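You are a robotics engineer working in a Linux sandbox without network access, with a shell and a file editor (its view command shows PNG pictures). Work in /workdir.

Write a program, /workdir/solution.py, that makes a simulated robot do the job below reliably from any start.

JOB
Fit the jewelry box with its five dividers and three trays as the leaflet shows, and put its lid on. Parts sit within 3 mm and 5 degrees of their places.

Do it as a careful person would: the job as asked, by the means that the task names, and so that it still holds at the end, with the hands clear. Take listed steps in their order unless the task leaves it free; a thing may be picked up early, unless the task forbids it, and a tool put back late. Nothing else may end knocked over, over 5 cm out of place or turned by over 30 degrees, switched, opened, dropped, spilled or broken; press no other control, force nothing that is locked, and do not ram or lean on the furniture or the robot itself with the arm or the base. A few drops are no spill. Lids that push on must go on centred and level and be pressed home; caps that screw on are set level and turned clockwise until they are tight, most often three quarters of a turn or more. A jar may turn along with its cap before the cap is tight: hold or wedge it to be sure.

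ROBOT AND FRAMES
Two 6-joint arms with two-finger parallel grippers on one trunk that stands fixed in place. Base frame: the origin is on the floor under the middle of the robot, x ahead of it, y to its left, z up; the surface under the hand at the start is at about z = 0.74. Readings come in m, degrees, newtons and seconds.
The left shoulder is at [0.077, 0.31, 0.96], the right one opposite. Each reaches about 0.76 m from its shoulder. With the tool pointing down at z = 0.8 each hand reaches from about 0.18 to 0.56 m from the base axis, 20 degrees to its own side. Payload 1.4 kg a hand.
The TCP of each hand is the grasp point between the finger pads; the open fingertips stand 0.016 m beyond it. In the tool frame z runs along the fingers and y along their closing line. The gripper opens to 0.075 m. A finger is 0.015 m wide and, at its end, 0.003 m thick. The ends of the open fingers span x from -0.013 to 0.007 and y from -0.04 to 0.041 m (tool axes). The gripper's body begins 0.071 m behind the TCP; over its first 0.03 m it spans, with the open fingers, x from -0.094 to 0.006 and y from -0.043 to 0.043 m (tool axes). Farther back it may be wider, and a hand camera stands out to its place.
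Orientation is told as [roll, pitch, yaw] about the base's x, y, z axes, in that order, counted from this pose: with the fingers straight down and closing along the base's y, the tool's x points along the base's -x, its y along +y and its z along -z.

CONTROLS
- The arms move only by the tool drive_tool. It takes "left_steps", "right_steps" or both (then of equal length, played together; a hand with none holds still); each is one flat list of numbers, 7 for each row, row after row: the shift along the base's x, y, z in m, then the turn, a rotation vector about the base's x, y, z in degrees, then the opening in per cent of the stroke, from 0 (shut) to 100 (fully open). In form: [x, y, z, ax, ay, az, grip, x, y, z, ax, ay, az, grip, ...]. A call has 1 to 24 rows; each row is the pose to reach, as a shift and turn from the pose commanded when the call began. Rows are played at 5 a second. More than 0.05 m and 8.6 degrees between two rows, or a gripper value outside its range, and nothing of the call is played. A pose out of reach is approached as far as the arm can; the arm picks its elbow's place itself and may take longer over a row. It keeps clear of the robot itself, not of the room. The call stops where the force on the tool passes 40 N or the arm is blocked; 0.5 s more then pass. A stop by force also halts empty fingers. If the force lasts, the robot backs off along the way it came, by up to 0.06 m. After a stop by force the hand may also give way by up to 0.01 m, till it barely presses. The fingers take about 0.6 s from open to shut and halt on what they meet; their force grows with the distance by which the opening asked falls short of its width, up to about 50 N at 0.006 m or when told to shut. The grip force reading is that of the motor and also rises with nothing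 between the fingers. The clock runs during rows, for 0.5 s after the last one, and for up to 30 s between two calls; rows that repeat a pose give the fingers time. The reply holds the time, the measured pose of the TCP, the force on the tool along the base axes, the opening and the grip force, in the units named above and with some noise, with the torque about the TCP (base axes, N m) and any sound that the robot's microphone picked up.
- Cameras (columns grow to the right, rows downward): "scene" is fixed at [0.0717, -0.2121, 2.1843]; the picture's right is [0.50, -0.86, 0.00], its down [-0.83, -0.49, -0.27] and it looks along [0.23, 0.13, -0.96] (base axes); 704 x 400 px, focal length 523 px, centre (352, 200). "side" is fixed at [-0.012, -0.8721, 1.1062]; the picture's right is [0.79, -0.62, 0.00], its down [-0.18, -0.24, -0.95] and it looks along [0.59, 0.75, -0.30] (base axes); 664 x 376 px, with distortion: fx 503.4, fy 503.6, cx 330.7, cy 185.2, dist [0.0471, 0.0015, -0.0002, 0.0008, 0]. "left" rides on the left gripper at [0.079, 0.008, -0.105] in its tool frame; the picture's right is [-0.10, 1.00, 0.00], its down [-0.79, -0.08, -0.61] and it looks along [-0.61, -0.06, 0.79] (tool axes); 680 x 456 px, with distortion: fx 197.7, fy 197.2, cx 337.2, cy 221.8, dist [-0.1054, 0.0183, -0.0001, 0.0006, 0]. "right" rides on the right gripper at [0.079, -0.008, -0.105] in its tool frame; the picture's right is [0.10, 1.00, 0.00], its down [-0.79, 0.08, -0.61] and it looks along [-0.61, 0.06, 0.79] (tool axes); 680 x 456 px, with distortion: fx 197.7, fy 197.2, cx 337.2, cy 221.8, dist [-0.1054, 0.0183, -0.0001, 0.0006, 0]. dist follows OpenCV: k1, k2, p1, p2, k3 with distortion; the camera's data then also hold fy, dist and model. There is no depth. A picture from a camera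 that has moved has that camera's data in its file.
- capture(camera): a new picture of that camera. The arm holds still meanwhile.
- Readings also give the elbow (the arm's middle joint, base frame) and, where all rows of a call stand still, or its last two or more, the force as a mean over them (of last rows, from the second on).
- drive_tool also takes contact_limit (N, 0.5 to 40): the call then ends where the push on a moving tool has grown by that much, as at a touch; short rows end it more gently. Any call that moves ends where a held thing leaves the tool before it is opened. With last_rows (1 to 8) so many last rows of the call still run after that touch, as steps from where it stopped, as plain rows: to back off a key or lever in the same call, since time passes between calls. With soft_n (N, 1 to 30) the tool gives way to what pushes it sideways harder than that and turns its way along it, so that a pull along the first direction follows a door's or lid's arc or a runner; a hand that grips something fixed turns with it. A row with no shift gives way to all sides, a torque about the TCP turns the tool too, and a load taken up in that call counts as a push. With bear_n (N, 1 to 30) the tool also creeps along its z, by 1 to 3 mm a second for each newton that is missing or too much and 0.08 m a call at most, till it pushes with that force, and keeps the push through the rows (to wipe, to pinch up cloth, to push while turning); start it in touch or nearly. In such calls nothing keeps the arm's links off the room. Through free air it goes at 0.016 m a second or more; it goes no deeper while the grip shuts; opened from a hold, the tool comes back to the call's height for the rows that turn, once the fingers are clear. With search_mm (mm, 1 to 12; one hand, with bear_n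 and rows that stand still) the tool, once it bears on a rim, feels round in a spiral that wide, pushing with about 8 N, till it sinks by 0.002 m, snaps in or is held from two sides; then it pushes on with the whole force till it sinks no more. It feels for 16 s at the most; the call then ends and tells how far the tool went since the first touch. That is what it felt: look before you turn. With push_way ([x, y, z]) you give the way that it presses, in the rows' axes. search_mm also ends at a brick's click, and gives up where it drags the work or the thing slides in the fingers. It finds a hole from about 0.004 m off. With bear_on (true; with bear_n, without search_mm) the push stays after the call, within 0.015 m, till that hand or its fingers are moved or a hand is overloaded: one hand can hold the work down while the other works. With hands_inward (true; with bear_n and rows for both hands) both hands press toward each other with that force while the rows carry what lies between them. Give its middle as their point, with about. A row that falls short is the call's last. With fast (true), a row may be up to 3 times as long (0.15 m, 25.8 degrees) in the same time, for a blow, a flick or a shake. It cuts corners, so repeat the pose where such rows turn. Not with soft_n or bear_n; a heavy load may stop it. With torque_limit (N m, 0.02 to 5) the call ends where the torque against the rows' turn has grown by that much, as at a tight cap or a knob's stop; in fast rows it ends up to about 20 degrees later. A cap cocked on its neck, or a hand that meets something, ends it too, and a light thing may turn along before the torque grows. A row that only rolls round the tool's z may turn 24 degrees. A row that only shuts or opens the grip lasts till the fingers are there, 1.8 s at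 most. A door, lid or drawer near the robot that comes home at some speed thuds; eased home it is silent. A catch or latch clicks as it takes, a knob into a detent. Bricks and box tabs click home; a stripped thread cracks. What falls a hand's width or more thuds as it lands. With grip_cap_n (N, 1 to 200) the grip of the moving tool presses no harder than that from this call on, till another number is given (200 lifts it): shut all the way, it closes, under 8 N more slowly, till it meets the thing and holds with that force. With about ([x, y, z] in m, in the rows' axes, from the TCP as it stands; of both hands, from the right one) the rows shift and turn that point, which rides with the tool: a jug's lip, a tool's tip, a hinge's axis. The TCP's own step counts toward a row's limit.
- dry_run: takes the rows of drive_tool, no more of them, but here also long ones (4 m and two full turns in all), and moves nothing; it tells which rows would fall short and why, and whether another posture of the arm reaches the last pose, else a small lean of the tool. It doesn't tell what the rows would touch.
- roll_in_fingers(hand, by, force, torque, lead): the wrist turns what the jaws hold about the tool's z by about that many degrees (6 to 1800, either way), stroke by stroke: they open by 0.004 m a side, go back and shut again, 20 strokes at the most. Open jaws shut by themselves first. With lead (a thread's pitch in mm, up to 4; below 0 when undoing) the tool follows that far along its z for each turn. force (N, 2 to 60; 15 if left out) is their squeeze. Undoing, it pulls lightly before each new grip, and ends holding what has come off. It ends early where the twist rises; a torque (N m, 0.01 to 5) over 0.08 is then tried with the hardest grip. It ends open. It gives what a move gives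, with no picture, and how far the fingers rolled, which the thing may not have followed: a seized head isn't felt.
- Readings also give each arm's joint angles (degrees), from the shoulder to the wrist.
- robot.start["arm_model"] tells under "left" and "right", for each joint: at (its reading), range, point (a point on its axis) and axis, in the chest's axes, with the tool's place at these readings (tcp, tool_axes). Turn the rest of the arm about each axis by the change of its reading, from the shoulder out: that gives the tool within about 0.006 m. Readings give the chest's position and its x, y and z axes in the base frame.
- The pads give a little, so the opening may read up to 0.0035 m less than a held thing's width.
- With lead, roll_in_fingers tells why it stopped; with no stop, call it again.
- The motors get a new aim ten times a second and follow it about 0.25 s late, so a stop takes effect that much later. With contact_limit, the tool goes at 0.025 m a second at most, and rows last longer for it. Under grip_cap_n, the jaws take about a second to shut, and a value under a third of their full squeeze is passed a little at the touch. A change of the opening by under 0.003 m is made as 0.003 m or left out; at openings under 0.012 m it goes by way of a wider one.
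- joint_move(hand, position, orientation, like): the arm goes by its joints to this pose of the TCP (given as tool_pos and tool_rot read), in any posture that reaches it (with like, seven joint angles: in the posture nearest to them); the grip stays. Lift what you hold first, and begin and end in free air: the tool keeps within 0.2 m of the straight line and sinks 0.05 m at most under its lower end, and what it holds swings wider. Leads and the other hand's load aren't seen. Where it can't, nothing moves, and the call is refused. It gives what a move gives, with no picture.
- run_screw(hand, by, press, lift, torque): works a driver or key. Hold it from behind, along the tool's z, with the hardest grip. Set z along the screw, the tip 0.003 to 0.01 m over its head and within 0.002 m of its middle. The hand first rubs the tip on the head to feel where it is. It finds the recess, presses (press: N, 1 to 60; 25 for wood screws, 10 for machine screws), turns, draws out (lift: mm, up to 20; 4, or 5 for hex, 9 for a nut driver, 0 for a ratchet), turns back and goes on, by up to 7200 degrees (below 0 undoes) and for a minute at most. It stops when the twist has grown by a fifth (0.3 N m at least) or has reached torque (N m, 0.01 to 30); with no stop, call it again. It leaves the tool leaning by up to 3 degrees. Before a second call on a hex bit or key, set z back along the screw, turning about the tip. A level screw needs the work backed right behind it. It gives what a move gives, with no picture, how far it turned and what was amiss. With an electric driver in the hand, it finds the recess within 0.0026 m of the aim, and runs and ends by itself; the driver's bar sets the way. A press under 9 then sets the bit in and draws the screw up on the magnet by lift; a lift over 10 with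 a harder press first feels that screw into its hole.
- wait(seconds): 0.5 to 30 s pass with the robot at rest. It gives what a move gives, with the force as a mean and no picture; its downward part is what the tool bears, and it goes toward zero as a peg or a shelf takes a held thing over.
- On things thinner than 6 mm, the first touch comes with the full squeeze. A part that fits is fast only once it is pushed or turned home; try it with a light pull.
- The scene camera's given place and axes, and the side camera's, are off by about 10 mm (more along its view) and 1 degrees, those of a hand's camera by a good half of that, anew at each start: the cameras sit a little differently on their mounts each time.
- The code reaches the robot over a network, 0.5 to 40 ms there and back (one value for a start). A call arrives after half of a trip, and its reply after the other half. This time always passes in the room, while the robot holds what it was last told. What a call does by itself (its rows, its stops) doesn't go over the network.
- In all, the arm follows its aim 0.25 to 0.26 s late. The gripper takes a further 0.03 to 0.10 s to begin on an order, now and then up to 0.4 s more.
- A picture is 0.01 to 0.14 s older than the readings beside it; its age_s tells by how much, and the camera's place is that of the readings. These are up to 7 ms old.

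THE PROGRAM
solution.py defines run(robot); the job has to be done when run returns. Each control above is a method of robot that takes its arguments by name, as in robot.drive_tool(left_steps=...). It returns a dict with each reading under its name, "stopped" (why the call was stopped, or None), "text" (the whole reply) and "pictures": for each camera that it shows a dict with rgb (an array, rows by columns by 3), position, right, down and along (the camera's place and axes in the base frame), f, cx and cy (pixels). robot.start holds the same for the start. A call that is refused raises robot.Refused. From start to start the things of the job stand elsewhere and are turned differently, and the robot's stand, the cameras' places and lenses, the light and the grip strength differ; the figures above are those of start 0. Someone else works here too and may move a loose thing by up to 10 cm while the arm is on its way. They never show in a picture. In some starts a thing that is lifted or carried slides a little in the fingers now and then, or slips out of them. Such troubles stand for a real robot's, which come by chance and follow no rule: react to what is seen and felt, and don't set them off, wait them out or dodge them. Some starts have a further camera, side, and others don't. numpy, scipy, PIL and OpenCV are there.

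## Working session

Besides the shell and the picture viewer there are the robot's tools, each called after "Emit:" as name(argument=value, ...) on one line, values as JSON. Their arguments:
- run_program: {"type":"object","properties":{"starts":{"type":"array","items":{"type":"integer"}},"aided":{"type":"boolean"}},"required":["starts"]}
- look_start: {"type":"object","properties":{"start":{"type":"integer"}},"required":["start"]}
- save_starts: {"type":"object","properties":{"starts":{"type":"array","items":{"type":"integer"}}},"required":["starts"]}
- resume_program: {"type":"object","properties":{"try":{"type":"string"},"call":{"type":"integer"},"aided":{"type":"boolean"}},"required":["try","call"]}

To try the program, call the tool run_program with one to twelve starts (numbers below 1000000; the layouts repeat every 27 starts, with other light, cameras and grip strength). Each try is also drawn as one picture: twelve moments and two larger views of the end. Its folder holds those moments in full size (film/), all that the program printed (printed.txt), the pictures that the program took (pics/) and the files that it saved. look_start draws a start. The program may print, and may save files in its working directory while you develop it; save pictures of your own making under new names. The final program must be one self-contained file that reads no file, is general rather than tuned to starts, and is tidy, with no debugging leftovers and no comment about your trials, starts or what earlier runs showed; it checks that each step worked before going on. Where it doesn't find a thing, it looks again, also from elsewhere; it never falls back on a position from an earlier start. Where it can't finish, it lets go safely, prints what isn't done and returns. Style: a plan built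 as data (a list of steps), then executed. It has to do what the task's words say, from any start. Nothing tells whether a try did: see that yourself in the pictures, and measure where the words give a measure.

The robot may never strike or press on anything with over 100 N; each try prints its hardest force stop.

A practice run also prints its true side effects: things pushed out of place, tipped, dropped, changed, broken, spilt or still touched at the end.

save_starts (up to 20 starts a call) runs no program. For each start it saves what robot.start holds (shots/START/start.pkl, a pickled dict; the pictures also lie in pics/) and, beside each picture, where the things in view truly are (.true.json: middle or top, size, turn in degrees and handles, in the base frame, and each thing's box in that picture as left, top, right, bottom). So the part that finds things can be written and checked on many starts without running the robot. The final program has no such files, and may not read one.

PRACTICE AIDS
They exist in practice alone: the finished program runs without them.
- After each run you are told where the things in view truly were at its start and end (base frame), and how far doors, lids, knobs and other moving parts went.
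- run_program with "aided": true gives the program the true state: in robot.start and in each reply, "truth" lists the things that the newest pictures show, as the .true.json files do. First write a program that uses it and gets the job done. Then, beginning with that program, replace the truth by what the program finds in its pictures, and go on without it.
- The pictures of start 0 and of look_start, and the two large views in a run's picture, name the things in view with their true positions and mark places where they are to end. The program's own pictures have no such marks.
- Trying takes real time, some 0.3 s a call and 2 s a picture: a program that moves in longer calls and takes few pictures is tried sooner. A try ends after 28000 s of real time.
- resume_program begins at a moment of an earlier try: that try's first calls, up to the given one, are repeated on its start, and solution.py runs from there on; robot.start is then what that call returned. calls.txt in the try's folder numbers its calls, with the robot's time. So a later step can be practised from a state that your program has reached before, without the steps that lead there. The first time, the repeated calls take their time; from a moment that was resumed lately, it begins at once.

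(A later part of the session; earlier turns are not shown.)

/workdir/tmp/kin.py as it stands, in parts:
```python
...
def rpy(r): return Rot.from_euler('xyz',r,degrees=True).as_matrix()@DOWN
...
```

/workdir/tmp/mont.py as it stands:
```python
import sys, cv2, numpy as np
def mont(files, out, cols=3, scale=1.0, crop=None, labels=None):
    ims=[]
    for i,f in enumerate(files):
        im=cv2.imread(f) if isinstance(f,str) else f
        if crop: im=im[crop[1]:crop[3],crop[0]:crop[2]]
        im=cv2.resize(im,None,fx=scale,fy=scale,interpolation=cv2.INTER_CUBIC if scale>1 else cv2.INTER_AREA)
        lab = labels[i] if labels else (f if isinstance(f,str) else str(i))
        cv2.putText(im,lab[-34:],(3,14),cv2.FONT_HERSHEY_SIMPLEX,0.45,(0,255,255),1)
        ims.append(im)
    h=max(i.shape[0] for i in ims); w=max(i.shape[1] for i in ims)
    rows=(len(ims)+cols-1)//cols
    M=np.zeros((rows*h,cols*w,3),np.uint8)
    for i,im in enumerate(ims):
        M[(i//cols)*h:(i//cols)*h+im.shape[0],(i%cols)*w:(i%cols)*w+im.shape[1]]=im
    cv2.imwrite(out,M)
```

```bash
cd /workdir; grep -v "^left_\|^right_\|^chest" runs/005_start0/printed.txt | cut -c1-170 | head -24; ls runs/005_start0/pics/*.png | xargs -n1 basename | tr '\n' ' '
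```

```text
t2.6 right cmd [ 0.25 -0.45  1.  ] err mm [-1.4 -0.1  1.1] deg [-0.3  0.6 -1.3] F [-2.6, 0.1, -0.9] w 0.0751 stop None
t6.3 left cmd [0.4266 0.0241 0.86  ] err mm [ 1.4214 -3.5772  0.5   ] deg [-1.2 -0.7  1.2] F [-2.1, 1.4, 0.3] w 0.0381 stop None
t8.3 left cmd [0.4266 0.0241 0.795 ] err mm [-2.3786 -0.2772  2.7   ] deg [-0.1  0.5  0.4] F [-1.3, 0.4, 1.0] w 0.0381 stop None
t9.9 left cmd [0.4266 0.0241 0.795 ] err mm [ 1.8214 -1.4772  1.8   ] deg [-0.2 -0.6 -0.3] F [-0.3, -1.7, 3.0] w 0.0107 stop None
time_s: 9.9
left joints allow a turn about the tool's z of: [50.0, -180.0]
t11.5 left cmd [0.3916 0.0441 0.797 ] err mm [ 6.0214 -3.0772  0.6   ] deg [-0.5 -1.1 -0.6] F [4.2, -2.4, 2.6] w 0.0107 stop None
[{'name': 'jewelry box', 'centre': [0.459, 0.013, 0.771], 'size': [0.2, 0.14, 0.062], 'yaw': -100.0, 'tilt': 0, 'foot_top_z': [0.74, 0.802]}]
t13.1 left cmd [0.3566 0.0641 0.797 ] err mm [ 6.5214 -3.6772  0.    ] deg [-0.7 -1.2 -0.6] F [2.5, -2.1, 2.8] w 0.0107 stop None
[{'name': 'jewelry box', 'centre': [0.424, 0.033, 0.771], 'size': [0.2, 0.14, 0.062], 'yaw': -100.0, 'tilt': 0, 'foot_top_z': [0.74, 0.803]}]
t14.7 left cmd [0.3216 0.0841 0.797 ] err mm [ 5.8214 -2.8772  0.    ] deg [-0.6 -1.  -0.6] F [3.2, -3.0, 2.3] w 0.0107 stop None
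[{'name': 'jewelry box', 'centre': [0.389, 0.054, 0.771], 'size': [0.2, 0.14, 0.062], 'yaw': -100.0, 'tilt': 0, 'foot_top_z': [0.74, 0.802]}]
t16.7 left cmd [0.3216 0.0841 0.827 ] err mm [-2.1786  2.3228 -4.9   ] deg [ 0.4  0.8 -0.5] F [0.6, 0.1, -5.1] w 0.0107 stop None
[{'name': 'jewelry box', 'centre': [0.378, 0.06, 0.792], 'size': [0.2, 0.14, 0.062], 'yaw': -100.0, 'tilt': 3, 'foot_top_z': [0.757, 0.828]}]
t18.8 left cmd [0.3216 0.0841 0.795 ] err mm [-1.2786  0.9228  2.9   ] deg [ 0.1  0.2 -0.3] F [-2.4, 1.7, 3.3] w 0.0107 stop None
t20.3 left cmd [0.3216 0.0841 0.795 ] err mm [-1.4786  1.4228  0.8   ] deg [ 0.4  0.4 -0.2] F [-1.2, 1.5, 0.6] w 0.0377 stop None
t21.5 left cmd [0.3216 0.0841 0.875 ] err mm [ 2.4214 -1.9772 -3.4   ] deg [-0.8 -0.8 -0.3] F [0.4, 0.4, -0.4] w 0.0377 stop None
t25.3 left cmd [0.3816 0.0841 0.855 ] err mm [-0.9786  0.3228  1.3   ] deg [-0.  -0.2 -0.6] F [-0.4, 0.7, 0.2] w 0.0747 stop None
t26.3 left cmd [0.4216 0.0841 0.835 ] err mm [ 0.5214 -2.3772  2.8   ] deg [-0.4 -1.   0.5] F [-3.1, 2.2, -0.6] w 0.0747 stop None
t27.3 left cmd [0.4216 0.0841 0.875 ] err mm [ 2.5214 -3.0772 -2.6   ] deg [-0.2 -0.8  0.2] F [0.9, 0.4, -0.9] w 0.0747 stop None
t30.8 left cmd [0.5  0.5  0.85] err mm [20.4  3.6  0.2] deg [ 2.5 -5.6  0.7] F [-0.2, -0.7, -0.7] w 0.0 stop None
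t33.5 left cmd [0.5   0.5   0.759] err mm [-2.1 -5.1  1.9] deg [0.3 0.1 0.3] F [-4.1, -1.6, 0.5] w 0.0 stop None
t37.5 left cmd [0.5   0.42  0.759] err mm [-3.   7.4 -1.1] deg [ 3.   0.3 -1.4] F [2.7, 4.9, 0.6] w 0.0 stop None
[{'name': 'divider board', 'centre': [0.538, 0.28, 0.749], 'size': [0.28, 0.32, 0.019], 'yaw': -94.0, 'tilt': 0, 'foot_top_z': [0.74, 0.759]}]
000_left.png 000_right.png 000_scene.png 000_side.png 004_left.png 006_left.png 008_left.png 011_scene.png 013_scene.png 015_scene.png 017_scene.png 018_side.png 022_left.png 025_left.png 027_left.png 032_left.png 035_scene.png 039_right.png 041_right.png 043_right.png 046_right.png 048_right.png 049_side.png 052_left.png 054_right.png 055_side.png 056_left.png 
```

```bash
cd /workdir; python3 -c "
import sys; sys.path.insert(0,'tmp')
from mont import *
d='runs/005_start0/pics/'
mont([d+n+'.png' for n in ('008_left','027_left','043_right','048_right','049_side','056_left')],'tmp/a.png',2,1.2,(0,0,664,376))
"
```

```text
(no output)
```

View /workdir/tmp/a.png

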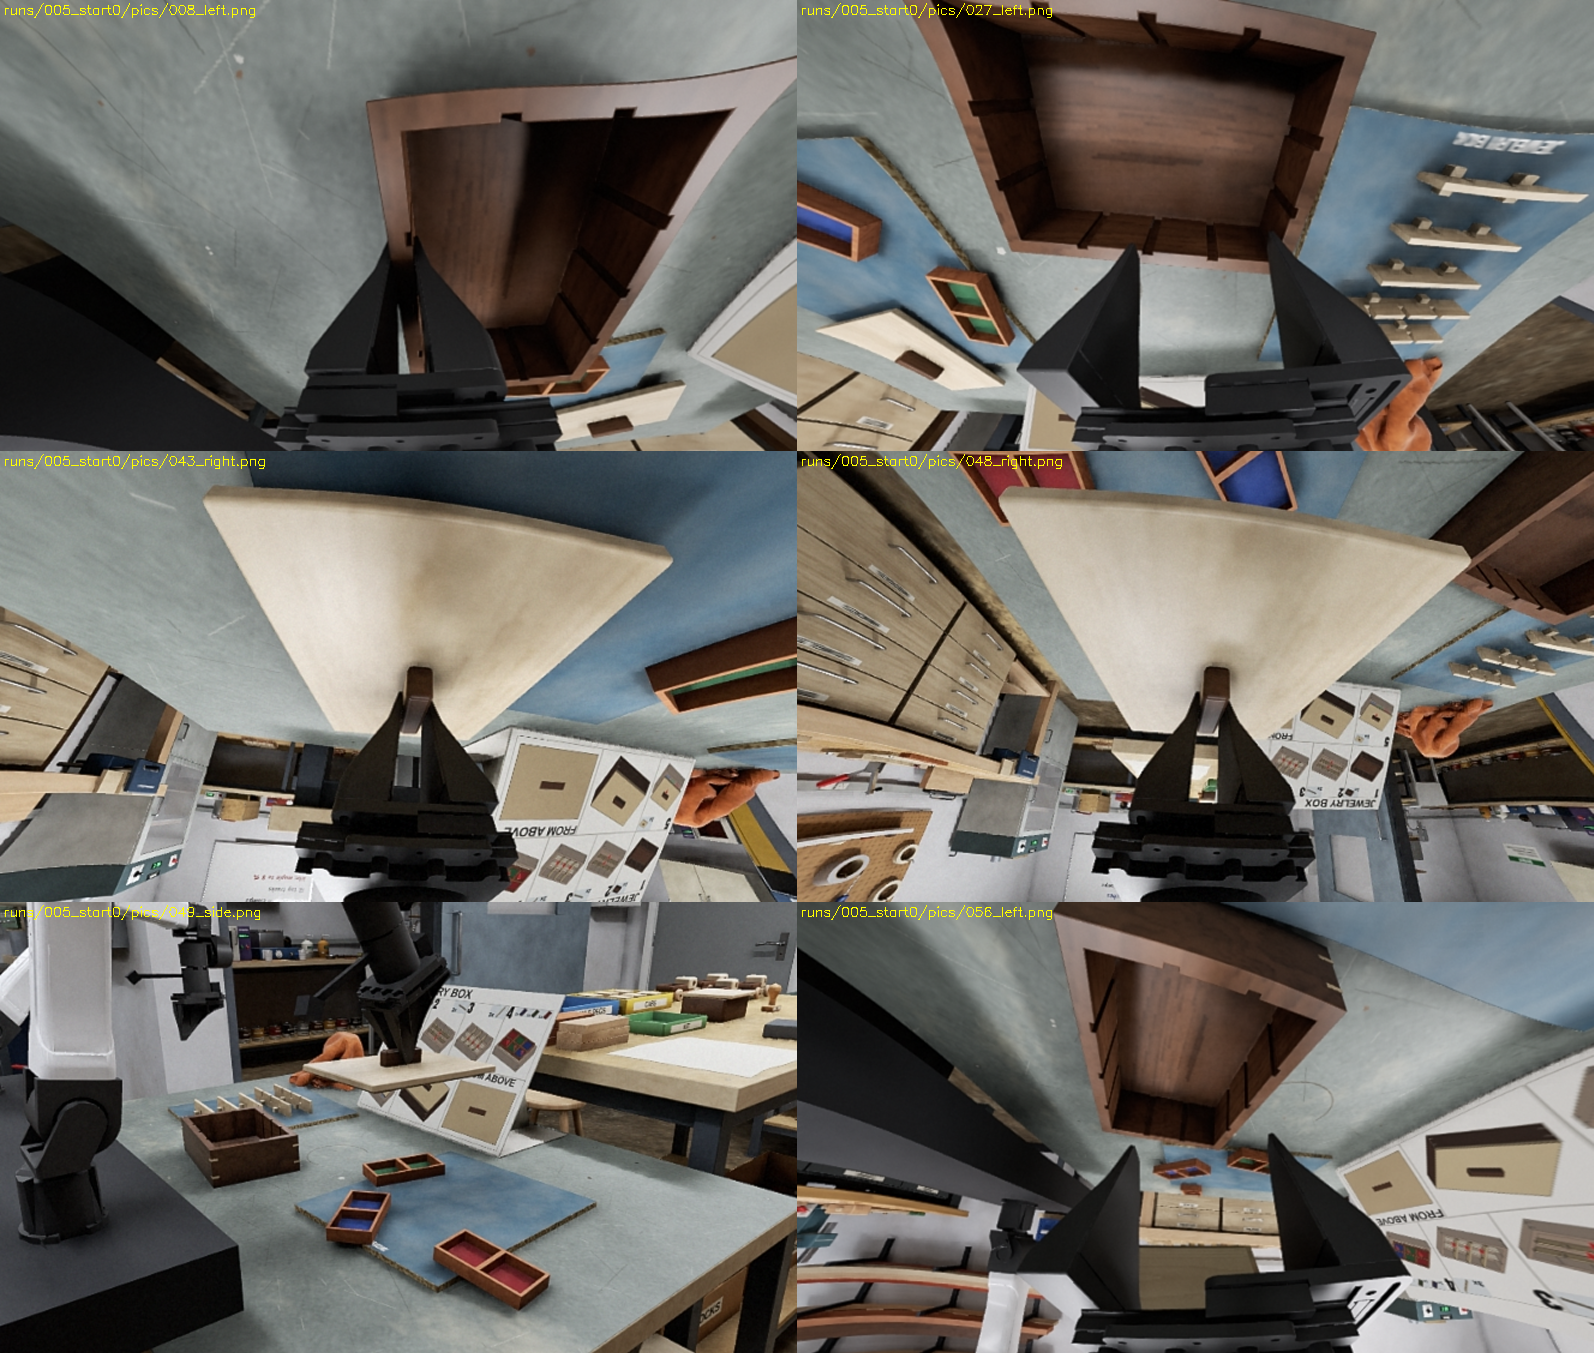

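```bash
cd /workdir
python3 - <<'EOF'
import pickle,numpy as np,sys
sys.path.insert(0,'tmp')
from kin import *
from mont import *
np.set_printoptions(precision=4,suppress=True,linewidth=160)
for i in range(0,27,2):
    s=pickle.load(open(f'shots/{i}/start.pkl','rb'))
    for h in ('left','right')[:1+(i<4)]:
        p=s['pictures'][h]; R=rpy(s[h+'_tool_rot']); t=np.array(s[h+'_tool_pos'])
        print(i,h,R.T@(p['position']-t),R.T@p['along'],R.T@p['right'],p['f'],p['cx'],p['cy'],p['dist'][:2],p['rgb'].shape[:2],s[h+'_gripper_width'])
import cv2
ims=[]
for i in (0,1,2,3,4,6):
    im=cv2.imread(f'shots/{i}/pics/000_left.png').astype(np.float32)/255
    ims.append((im**0.6*255).astype(np.uint8))
mont(ims,'tmp/a.png',2,2.2,(150,170,550,400))
EOF
```

```text
0 left [ 0.0803  0.0075 -0.1047] [-0.6081 -0.0602  0.7916] [-0.0982  0.9952  0.0003] 197.7 337.2 221.8 [-0.1054  0.0183] (456, 680) 0.0751
0 right [ 0.0789 -0.0083 -0.1052] [-0.6081  0.059   0.7917] [0.0976 0.9953 0.0008] 197.7 337.2 221.8 [-0.1054  0.0183] (456, 680) 0.0751
2 left [ 0.0784  0.008  -0.1047] [-0.6093 -0.06    0.7907] [-0.097   0.9953  0.0009] 197.7 337.2 221.8 [-0.1054  0.0183] (456, 680) 0.0749
2 right [ 0.0795 -0.007  -0.1049] [-0.6093  0.0593  0.7907] [0.0985 0.9952 0.0012] 197.7 337.2 221.8 [-0.1054  0.0183] (456, 680) 0.0749
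4 left [ 0.0799  0.0069 -0.1044] [-0.6086 -0.0609  0.7912] [-0.0975  0.9953  0.0016] 197.7 337.2 221.8 [-0.1054  0.0183] (456, 680) 0.0751
6 left [ 0.0795  0.0069 -0.1047] [-0.609  -0.0597  0.7909] [-0.0986  0.9951 -0.0007] 197.7 337.2 221.8 [-0.1054  0.0183] (456, 680) 0.0751
8 left [ 0.0785  0.0082 -0.1049] [-0.6096 -0.0593  0.7905] [-0.097   0.9953 -0.0001] 197.7 337.2 221.8 [-0.1054  0.0183] (456, 680) 0.0751
10 left [ 0.0798  0.007  -0.1044] [-0.6105 -0.0579  0.7899] [-0.0955  0.9954 -0.0008] 197.7 337.2 221.8 [-0.1054  0.0183] (456, 680) 0.075
12 left [ 0.0802  0.0077 -0.1047] [-0.6093 -0.0577  0.7907] [-0.0966  0.9953 -0.0019] 197.7 337.2 221.8 [-0.1054  0.0183] (456, 680) 0.0751
14 left [ 0.0792  0.0086 -0.1046] [-0.6088 -0.0579  0.7912] [-0.0966  0.9953 -0.0014] 197.7 337.2 221.8 [-0.1054  0.0183] (456, 680) 0.0749
16 left [ 0.0785  0.0084 -0.1048] [-0.607  -0.0597  0.7924] [-0.0964  0.9954  0.0012] 197.7 337.2 221.8 [-0.1054  0.0183] (456, 680) 0.075
18 left [ 0.0799  0.0086 -0.1048] [-0.6083 -0.0603  0.7915] [-0.0975  0.9952  0.0011] 197.7 337.2 221.8 [-0.1054  0.0183] (456, 680) 0.075
20 left [ 0.0799  0.0071 -0.1046] [-0.6097 -0.0594  0.7905] [-0.0981  0.9952 -0.0008] 197.7 337.2 221.8 [-0.1054  0.0183] (456, 680) 0.075
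22 left [ 0.0801  0.0085 -0.1044] [-0.6098 -0.0607  0.7902] [-0.0984  0.9951  0.0004] 197.7 337.2 221.8 [-0.1054  0.0183] (456, 680) 0.075
24 left [ 0.0792  0.0084 -0.1045] [-0.608  -0.06    0.7917] [-0.0986  0.995  -0.0004] 197.7 337.2 221.8 [-0.1054  0.0183] (456, 680) 0.075
26 left [ 0.0786  0.0076 -0.1045] [-0.6088 -0.0591  0.7911] [-0.097   0.9953 -0.0003] 197.7 337.2 221.8 [-0.1054  0.0183] (456, 680) 0.075
```

View /workdir/tmp/a.png

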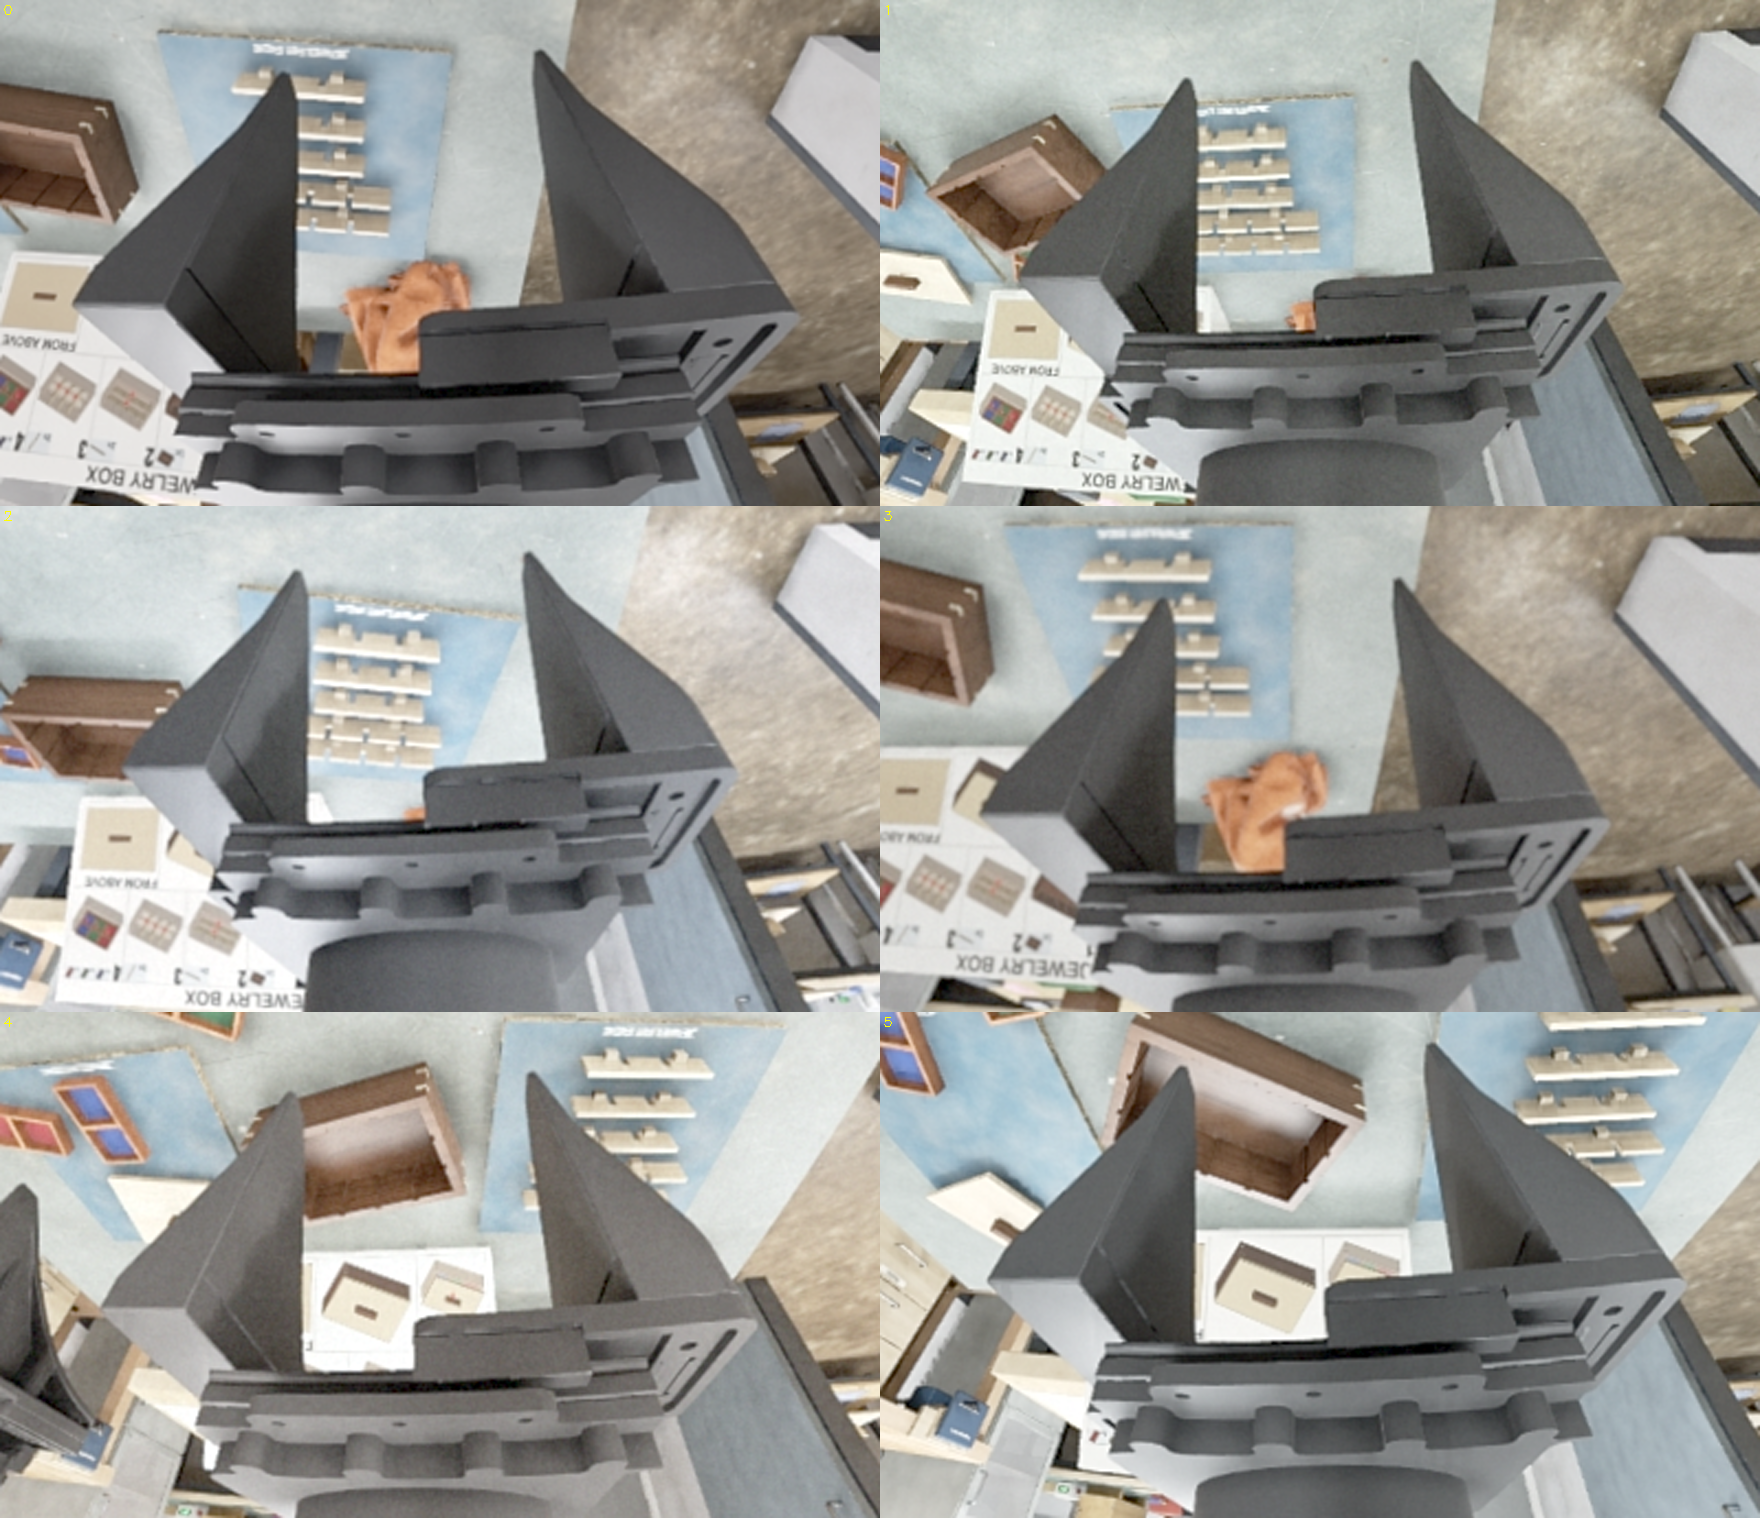

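```bash
cd /workdir; python3 - <<'EOF'
import sys; sys.path.insert(0,'tmp')
from mont import *
def g(f,c,ga=0.7):
    im=cv2.imread(f).astype(np.float32)/255
    return (im**ga*255).astype(np.uint8)[c[1]:c[1]+110,c[0]:c[0]+160]
a='runs/005_start0/pics/'; b='runs/004_start0/pics/'
mont([g(a+'008_left.png',(400,60)),g(a+'008_left.png',(440,140)),g(b+'013_left.png',(380,0),1),g(b+'008_left.png',(260,160),1)],'tmp/a.png',2,5)
EOF
```

```text
(no output)
```

View /workdir/tmp/a.png

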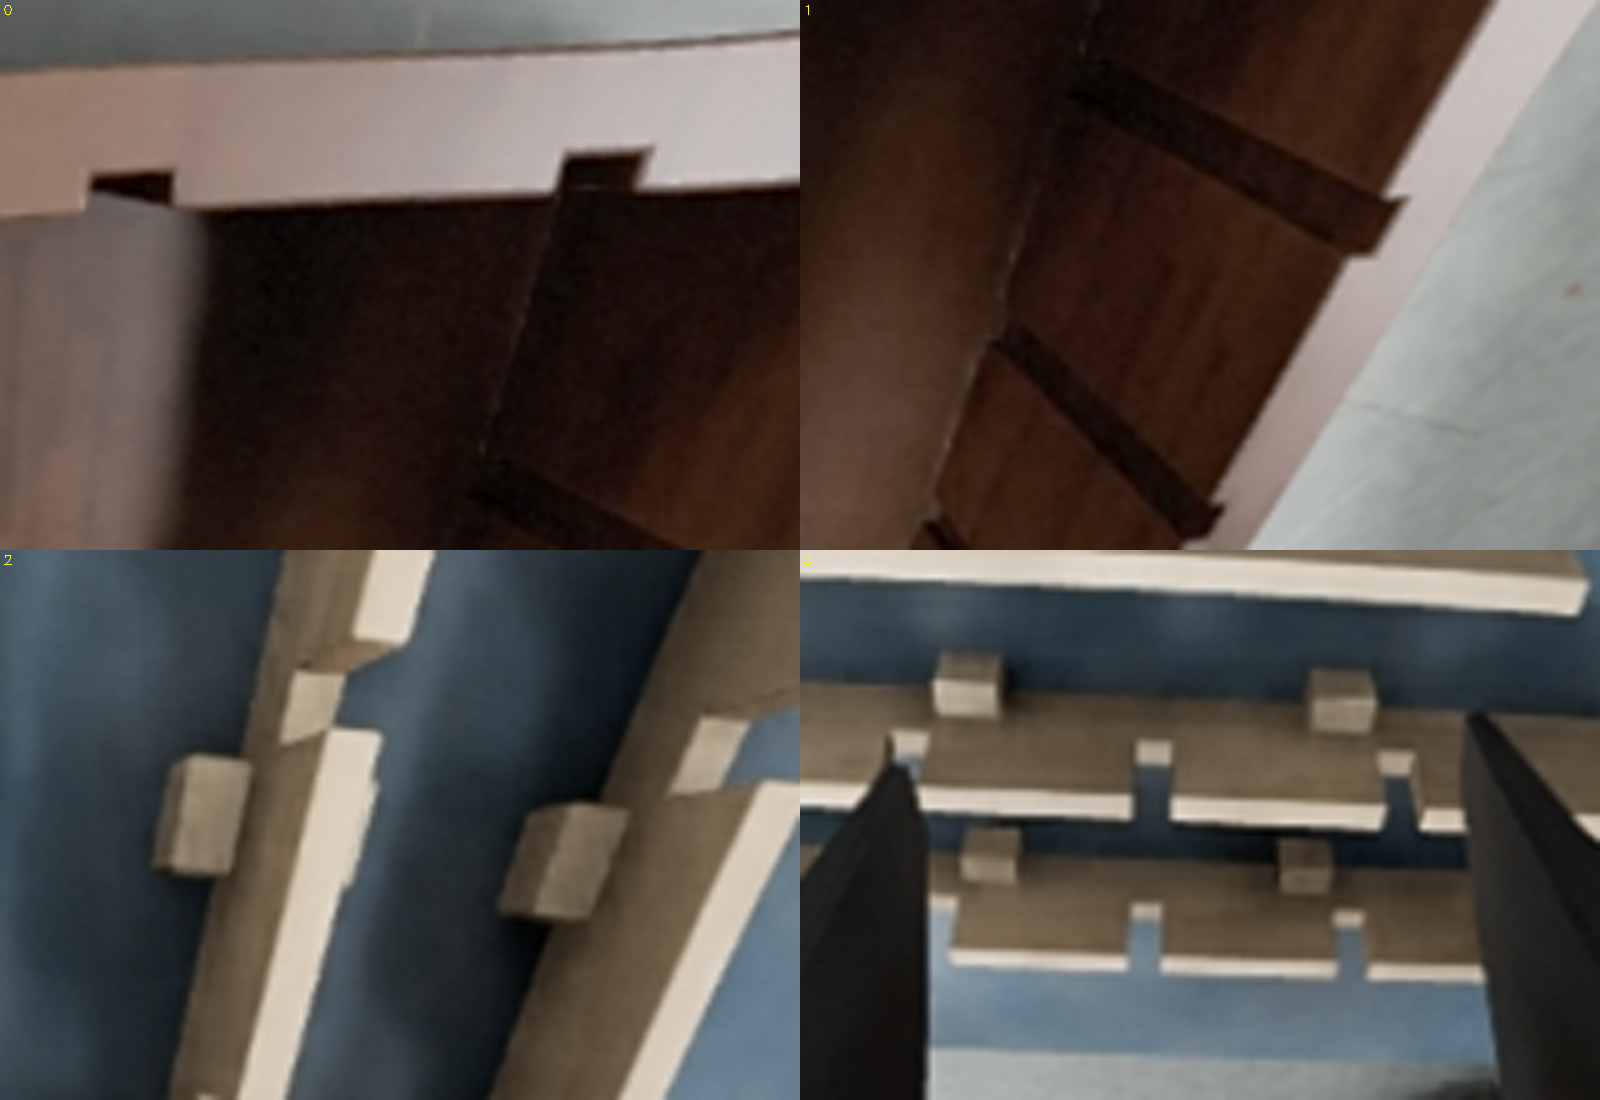

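```bash
cd /workdir; cat > tmp/vis.py <<'EOF'
import numpy as np, cv2
from scipy.spatial.transform import Rotation as Rot
np.set_printoptions(precision=4,suppress=True,linewidth=160)
DOWN=np.diag([-1.,1.,-1.])
def rot(v): return Rot.from_rotvec(np.asarray(v,float)).as_matrix()
def rv(R): return Rot.from_matrix(R[:3,:3]).as_rotvec()
def rz(d): return rot([0,0,np.radians(d)])
def ry(d): return rot([0,np.radians(d),0])
def rx(d): return rot([np.radians(d),0,0])
def rpy(r): return Rot.from_euler('xyz',r,degrees=True).as_matrix()@DOWN
def pose(p=(0,0,0),R=np.eye(3)):
    T=np.eye(4); T[:3,:3]=R; T[:3,3]=p; return T
def inv(T): return pose(-T[:3,:3].T@T[:3,3],T[:3,:3].T)
def xf(T,P): return P@T[:3,:3].T+T[:3,3]
def nudge(T,d): return pose(T[:3,3]+d[:3],rot(d[3:])@T[:3,:3])
def diff(A,B): return np.r_[A[:3,3]-B[:3,3],rv(A[:3,:3]@B[:3,:3].T)]
def mmdeg(d): return np.r_[d[:3]*1000,np.degrees(d[3:])].round(2)
class View:
    def __init__(s,pic):
        s.rgb=pic['rgb']; s.h,s.w=s.rgb.shape[:2]
        s.f=np.array([pic['f'],pic.get('fy',pic['f'])]); s.c=np.array([pic['cx'],pic['cy']],float)+CENTRE_SHIFT
        s.k=np.array(pic.get('dist',np.zeros(5)),float)
        U,_,V=np.linalg.svd(np.array([pic['right'],pic['down'],pic['along']],float).T)
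        s.told=pose(pic['position'],U@V); s.T=s.told.copy()
        s.img=cv2.GaussianBlur(s.rgb.astype(np.float32)/255,(0,0),0.6)
        s.free=np.ones((s.h,s.w),bool)
    def px(s,X,T=None):
        P=xf(inv(s.T if T is None else T),X); z=np.maximum(P[...,2],1e-3)
        x,y=P[...,0]/z,P[...,1]/z; r=np.minimum(x*x+y*y,9.); k=s.k
        g=1+r*(k[0]+r*(k[1]+r*k[4]))
        return np.stack([x*g+2*k[2]*x*y+k[3]*(r+2*x*x),y*g+k[2]*(r+2*y*y)+2*k[3]*x*y],-1)*s.f+s.c
    def ray(s,uv):
        K=np.array([[s.f[0],0,s.c[0]],[0,s.f[1],s.c[1]],[0,0,1]])
        n=cv2.undistortPointsIter(np.asarray(uv,float).reshape(-1,1,2),K,s.k,None,None,(3,50,1e-8)).reshape(-1,2)
        return np.c_[n,np.ones(len(n))]@s.T[:3,:3].T
    def sees(s,uv,m=3):
        ok=(uv[:,0]>m)&(uv[:,0]<s.w-1-m)&(uv[:,1]>m)&(uv[:,1]<s.h-1-m)
        ij=np.round(uv[ok]).astype(int); ok[ok]=s.free[ij[:,1],ij[:,0]]
        return ok
CENTRE_SHIFT=0.0
class Shape:
    def __init__(s): s.solids=[]; s.E=[]
    def solid(s,lo,hi): s.solids.append((np.minimum(lo,hi),np.maximum(lo,hi)))
    def edge(s,a,b,into,kind=0,tag='',n=None): s.E.append((np.array(a,float),np.array(b,float),np.array(into,float),kind,tag,n))
    def loop(s,pts,z,kind=0,tag='',flip=1):
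        for a,b in zip(pts,pts[1:]+pts[:1]):
            d=np.subtract(b,a); d=d/np.linalg.norm(d)
            s.edge([*a,z],[*b,z],[-d[1]*flip,d[0]*flip,0],kind,tag)
    def done(s,step=0.003,counts=None):
        P,D,I,K,G=[],[],[],[],[]; s.counts=[]
        for j,(a,b,i,k,tag,n) in enumerate(s.E):
            L=np.linalg.norm(b-a); n=counts[j] if counts else n or max(1,int(round(L/step)))
            s.counts.append(n)
            for t in (np.arange(n)+0.5)/n: P.append(a+(b-a)*t); D.append((b-a)/L); I.append(i); K.append(k); G.append(tag)
        s.P,s.D,s.I,s.K,s.G=map(np.array,(P,D,I,K,G))
        s.lo=np.array([a for a,b in s.solids])+1e-4; s.hi=np.array([b for a,b in s.solids])-1e-4
        return s
    def hides(s,T,X,eye):
        Ti=inv(T); p=xf(Ti,X)[:,None]; d=xf(Ti,eye)-p; d=np.where(abs(d)<1e-9,1e-9,d)
        a,b=(s.lo-p)/d,(s.hi-p)/d
        t0,t1=np.minimum(a,b).max(2),np.maximum(a,b).min(2)
        return ((t0<t1)&(t1>0)&(t0<1)).any(1)
def rect(a,b,x=0,y=0): return [(x-a,y-b),(x+a,y-b),(x+a,y+b),(x-a,y+b)]
def box_shape(g,counts=None):
    s=Shape(); A,B,H=g['A'],g['B'],g['H']; a,b=A-g['wx'],B-g['wy']; d=g['gd']; w=g['gw']/2; F=g['F']
    xs=[-g['px'],0,g['px']]; ys=[-g['py'],g['py']]
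    s.solid([-A,-B,0],[A,B,F])
    for k in(-1,1):
        s.solid([k*A,-B,0],[k*(a+d),B,H]); s.solid([-A,k*B,0],[A,k*(b+d),H])
        e=[-A]+[v+t for v in xs for t in(-w,w)]+[A]
        for u,v in zip(e[::2],e[1::2]): s.solid([u,k*b,0],[v,k*B,H])
        e=[-B]+[v+t for v in ys for t in(-w,w)]+[B]
        for u,v in zip(e[::2],e[1::2]): s.solid([k*a,u,0],[k*A,v,H])
    s.loop(rect(A,B),H,0,'out'); s.loop(rect(A,B),0,0,'foot'); s.loop(rect(a,b),F,0,'floor')
    pts=[(-a,-b)]
    for x in xs: pts+=[(x-w,-b),(x-w,-b-d),(x+w,-b-d),(x+w,-b)]
    pts+=[(a,-b)]
    for y in ys: pts+=[(a,y-w),(a+d,y-w),(a+d,y+w),(a,y+w)]
    pts+=[(-x,-y) for x,y in pts]
    s.loop(pts,H,1,'in',-1)
    for x,y in rect(A,B): s.edge([x,y,0],[x,y,H],[-x,-y,0],0,'corner')
    return s.done(counts=counts)
BOX=dict(A=.1,B=.07,H=.062,wx=.01,wy=.01,gd=.003,gw=.0075,px=.045,py=.02,F=.008)
def divider_shape(g,long,counts=None):
    s=Shape(); L=(.183 if long else .123)/2; t=.003; H=.028; w=g['sw']/2
    at=[-g['px'],0,g['px']] if long else [-g['py'],g['py']]
    e=[-L]+[v+k for v in at for k in(-w,w)]+[L]; seg=list(zip(e[::2],e[1::2]))
    z=H-g['sd'] if long else g['sd']
    s.solid([-L,-t,0 if long else H],[L,t,z])
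    for u,v in seg:
        s.solid([u,-t,0],[v,t,H])
        s.loop(rect((v-u)/2,t,(u+v)/2),H if long else 0,1 if long else 0,'top' if long else 'foot')
    s.loop(rect(L,t),0 if long else H,0 if long else 1,'foot' if long else 'top')
    for x,y in rect(L,t): s.edge([x,y,0],[x,y,H],[-x,0,0],0,'end')
    for v in at:
        s.loop(rect(w,t,v),z,0,'slot')
        for x,y in rect(w,t,v): s.edge([x,y,z],[x,y,H if long else 0],[x-v,0,0],0,'slotside')
    return s.done(counts=counts)
DIV=dict(sw=.0075,sd=.014,px=.045,py=.02)
def tray_shape(g,counts=None):
    s=Shape(); A,B,H=.029,.058,.018; a,b,m=A-g['w'],B-g['we'],g['m']/2
    s.solid([-A,-B,0],[A,B,g['F']]); s.solid([-A,-m,0],[A,m,g['mh']])
    for k in(-1,1):
        s.solid([k*A,-B,0],[k*a,B,H]); s.solid([-A,k*B,0],[A,k*b,H])
        s.loop(rect(a,(b-m)/2,0,k*(b+m)/2),H,1,'in',-1); s.loop(rect(a,(b-m)/2,0,k*(b+m)/2),g['F'],0,'floor')
    s.loop(rect(A,B),H,0,'out'); s.loop(rect(A,B),0,0,'foot')
    return s.done(counts=counts)
TRAY=dict(w=.004,we=.004,m=.005,F=.004,mh=.018)
def lid_shape(g,counts=None):
    s=Shape(); A,B=g['A'],g['B']; a,b=g['ha'],g['hb']; z0,z1,H=g['z0'],g['z1'],g['H']
    s.solid([-A,-B,z0],[A,B,z1]); s.solid([-a,-b,z1],[a,b,H])
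    s.loop(rect(A,B),z1,1,'top'); s.loop(rect(A,B),z0,0,'under'); s.loop(rect(a,b),z1,1,'hfoot',-1); s.loop(rect(a,b),H,0,'htop')
    for x,y in rect(a,b): s.edge([x,y,z1],[x,y,H],[x,y,0],0,'hside')
    return s.done(counts=counts)
LID=dict(A=.1,B=.07,ha=.028,hb=.007,z0=.006,z1=.014,H=.034)
def measure(view,shape,T,others,reach,floor=0.012):
    """Edge candidates along the normals of the visible samples."""
    X=xf(T,shape.P); uv=view.px(X); ok=view.sees(uv); eye=view.T[:3,3]
    ok&=(X-eye)@view.T[:3,2]>0.02
    for s,S in [(shape,T)]+others: ok[ok]=~s.hides(S,X[ok],eye)
    i=np.flatnonzero(ok); X,uv=X[i],uv[i]
    t=view.px(X+1e-4*shape.D[i]@T[:3,:3].T)-uv; t/=np.linalg.norm(t,axis=1)[:,None]+1e-12
    n=np.c_[-t[:,1],t[:,0]]; n*=np.where(((view.px(X+1e-4*shape.I[i]@T[:3,:3].T)-uv)*n).sum(1)<0,-1,1)[:,None]
    if not len(i): return i,uv,n,np.zeros(0),np.zeros(0)
    s=np.arange(-reach-1,reach+1.01,0.5)
    prof=0
    for a in(-0.8,0,0.8):
        m=(uv[:,None]+a*t[:,None]+s[None,:,None]*n[:,None]).astype(np.float32)
        prof=prof+cv2.remap(view.img,m[...,0],m[...,1],cv2.INTER_CUBIC,borderMode=cv2.BORDER_REPLICATE)/3
    g=prof[:,2:]-prof[:,:-2]; mag=np.sqrt((g*g).mean(2)); s=s[1:-1]
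    pol=(shape.K[i]==0)[:,None]|(g[...,0]+0.5*g[...,1]>0)
    peak=(mag[:,1:-1]>=mag[:,:-2])&(mag[:,1:-1]>mag[:,2:])&pol[:,1:-1]&(mag[:,1:-1]>floor)
    sc=np.where(peak,np.sqrt(mag[:,1:-1])*np.exp(-0.5*(s[1:-1]/(0.6*reach))**2),0)
    j=sc.argmax(1)+1; r=np.arange(len(i)); a,b,c=mag[r,j-1],mag[r,j],mag[r,j+1]
    off=s[j]+0.25*(a-c)/np.minimum(a-2*b+c,-1e-9)
    found=sc.max(1)>0
    return i,uv,n,np.where(found,off,0),np.where(found,b,0)
def fit(view,items,sig,reaches=(8,6,4,3,2,2)):
    """camera only; items=[(shape,T)]"""
    for reach in reaches:
        obs=[]
        for k,(s,T) in enumerate(items):
            i,uv,n,off,st=measure(view,s,T,items[:k]+items[k+1:],reach)
            obs.append((xf(T,s.P[i]),n,uv+off[:,None]*n,st))
        X,n,q,st=[np.concatenate(a) for a in zip(*obs)]
        for it in range(4):
            uv=view.px(X); e=((q-uv)*n).sum(1)
            g=np.stack([((view.px(X+d)-uv)*n).sum(1) for d in np.eye(3)*1e-5],1)/1e-5
            J=-np.c_[g,np.cross(X-view.T[:3,3],g)]
            w=np.minimum(st/0.04,1)/(1+(e/(0.2*reach))**2)
            W=np.diag(1/np.array(sig)**2)
            view.T=nudge(view.T,np.linalg.solve(J.T@(w[:,None]*J)+W,J.T@(w*e)-W@diff(view.T,view.told)))
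    return np.mean((abs(e)<0.7)&(st>0)),len(e)
def draw(view,items,scale=3):
    im=cv2.resize(view.rgb[...,::-1],None,fx=scale,fy=scale,interpolation=cv2.INTER_CUBIC)
    for k,(s,T) in enumerate(items):
        i,uv,n,off,st=measure(view,s,T,items[:k]+items[k+1:],2)
        for p,o,t in zip(uv,off,st):
            cv2.circle(im,tuple(np.round(((p+.5)*scale-.5)*8).astype(int)),9,(0,255,0) if t>0 and abs(o)<0.7 else (0,0,255),-1,cv2.LINE_AA,3)
    return im
EOF
cat > tmp/geo1.py <<'EOF'
import sys,pickle; sys.path.insert(0,'tmp')
from vis import *
from mont import mont
from scipy.optimize import least_squares
def load(run):
    L=pickle.load(open(f'runs/{run}/log.pkl','rb')); out={}; last=None
    import glob,os
    names=sorted(os.path.basename(f)[:-4] for f in glob.glob(f'runs/{run}/pics/*.png') if not os.path.basename(f).startswith('000'))
    k=0
    for t,r,c in L:
        if t=='go': last=r
        else:
            cam=list(r['pictures'])[0]; out[names[k]]=(r['pictures'][cam],last,r.get('truth'),c); k+=1
    return out
def tp(x): return pose([x['centre'][0],x['centre'][1],x['foot_top_z'][0]],rz(x['yaw']))
def mask(view,reading,hand):
    # rough gripper mask: dark and grey pixels connected to the picture's foot
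    a=cv2.GaussianBlur(view.rgb,(0,0),1).astype(float); m=(a.max(2)<62)&(a[...,0]<a[...,2]*1.25+4); m[:185]=0; m[300:,190:520]=1
    n,l=cv2.connectedComponents(m.astype(np.uint8)); view.free=cv2.dilate((l==l[400,340]).astype(np.uint8),np.ones((7,7)))==0
def search(v,items,amp=0.02):
    best=None; rng=np.random.default_rng(0)
    for k in range(25):
        v.T=nudge(v.told,np.r_[rng.normal(0,0.004,3),rng.normal(0,amp,3)]*(k>0))
        sc=fit(v,items,[.02]*3+[.1]*3,(12,10,8,6,4,3,2,2))
        if best is None or sc[0]>best[0][0]: best=(sc,v.T)
    v.T=best[1]; return best[0]
if __name__=='__main__':
    A=load('004_start0'); B=load('005_start0')
    T=tp(dict(centre=[0.486,-0.009],foot_top_z=[0.74],yaw=-102)); ims=[]; V=[]
    T2=tp(dict(centre=[0.379,0.049],foot_top_z=[0.74],yaw=-98))
    for D,n,S in [(A,'018_left',T),(A,'020_left',T),(A,'024_left',T),(A,'026_left',T),(B,'004_left',T),(B,'006_left',T),(B,'022_left',T2),(B,'025_left',T2),(B,'027_left',T2),(B,'056_left',T2),(A,'032_right',T)]:
        v=View(D[n][0]); mask(v,D[n][1],'left'); it=[(box_shape(BOX),S)]
        print(n,search(v,it),mmdeg(diff(v.T,v.told))); ims.append(draw(v,it,1)); V.append((v,S))
    mont(ims,'tmp/a.png',3,0.9,(0,0,680,330)); pickle.dump(V,open('tmp/boxviews.pkl','wb'))
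EOF
time python3 tmp/geo1.py
```

```text
018_left (np.float64(0.819672131147541), 610) [-2.01  1.28 -7.96  1.32  1.56  2.65]
020_left (np.float64(0.7851239669421488), 484) [-0.84  2.28 -5.58  1.6   1.39  2.61]
024_left (np.float64(0.8120950323974082), 463) [ 5.16 -4.26  2.8   0.3   0.36  2.34]
026_left (np.float64(0.8878842676311031), 553) [ 0.   -0.87 -7.83  0.39  2.14  2.36]
004_left (np.float64(0.8355387523629489), 529) [-1.42  0.39 -4.13  1.91  1.28  2.79]
006_left (np.float64(0.5953488372093023), 430) [ 2.14  0.38 -1.33  2.39  3.37  2.53]
022_left (np.float64(0.8555347091932458), 533) [-3.87 -7.94 -4.29  2.06  1.16  4.09]
025_left (np.float64(0.8523274478330658), 623) [  7.17 -10.17  -3.37   1.16   0.93   3.8 ]
027_left (np.float64(0.6557377049180327), 549) [ 7.91 -9.88 -3.47  0.87  0.91  3.79]
056_left (np.float64(0.7980769230769231), 624) [-3.95 -1.81 -0.7   1.06  2.68  2.35]
032_right (np.float64(0.9161676646706587), 501) [ -2.92 -10.13  14.77   0.31   2.15   0.41]
real	0m16.253s
user	0m15.850s
sys	0m0.438s
```

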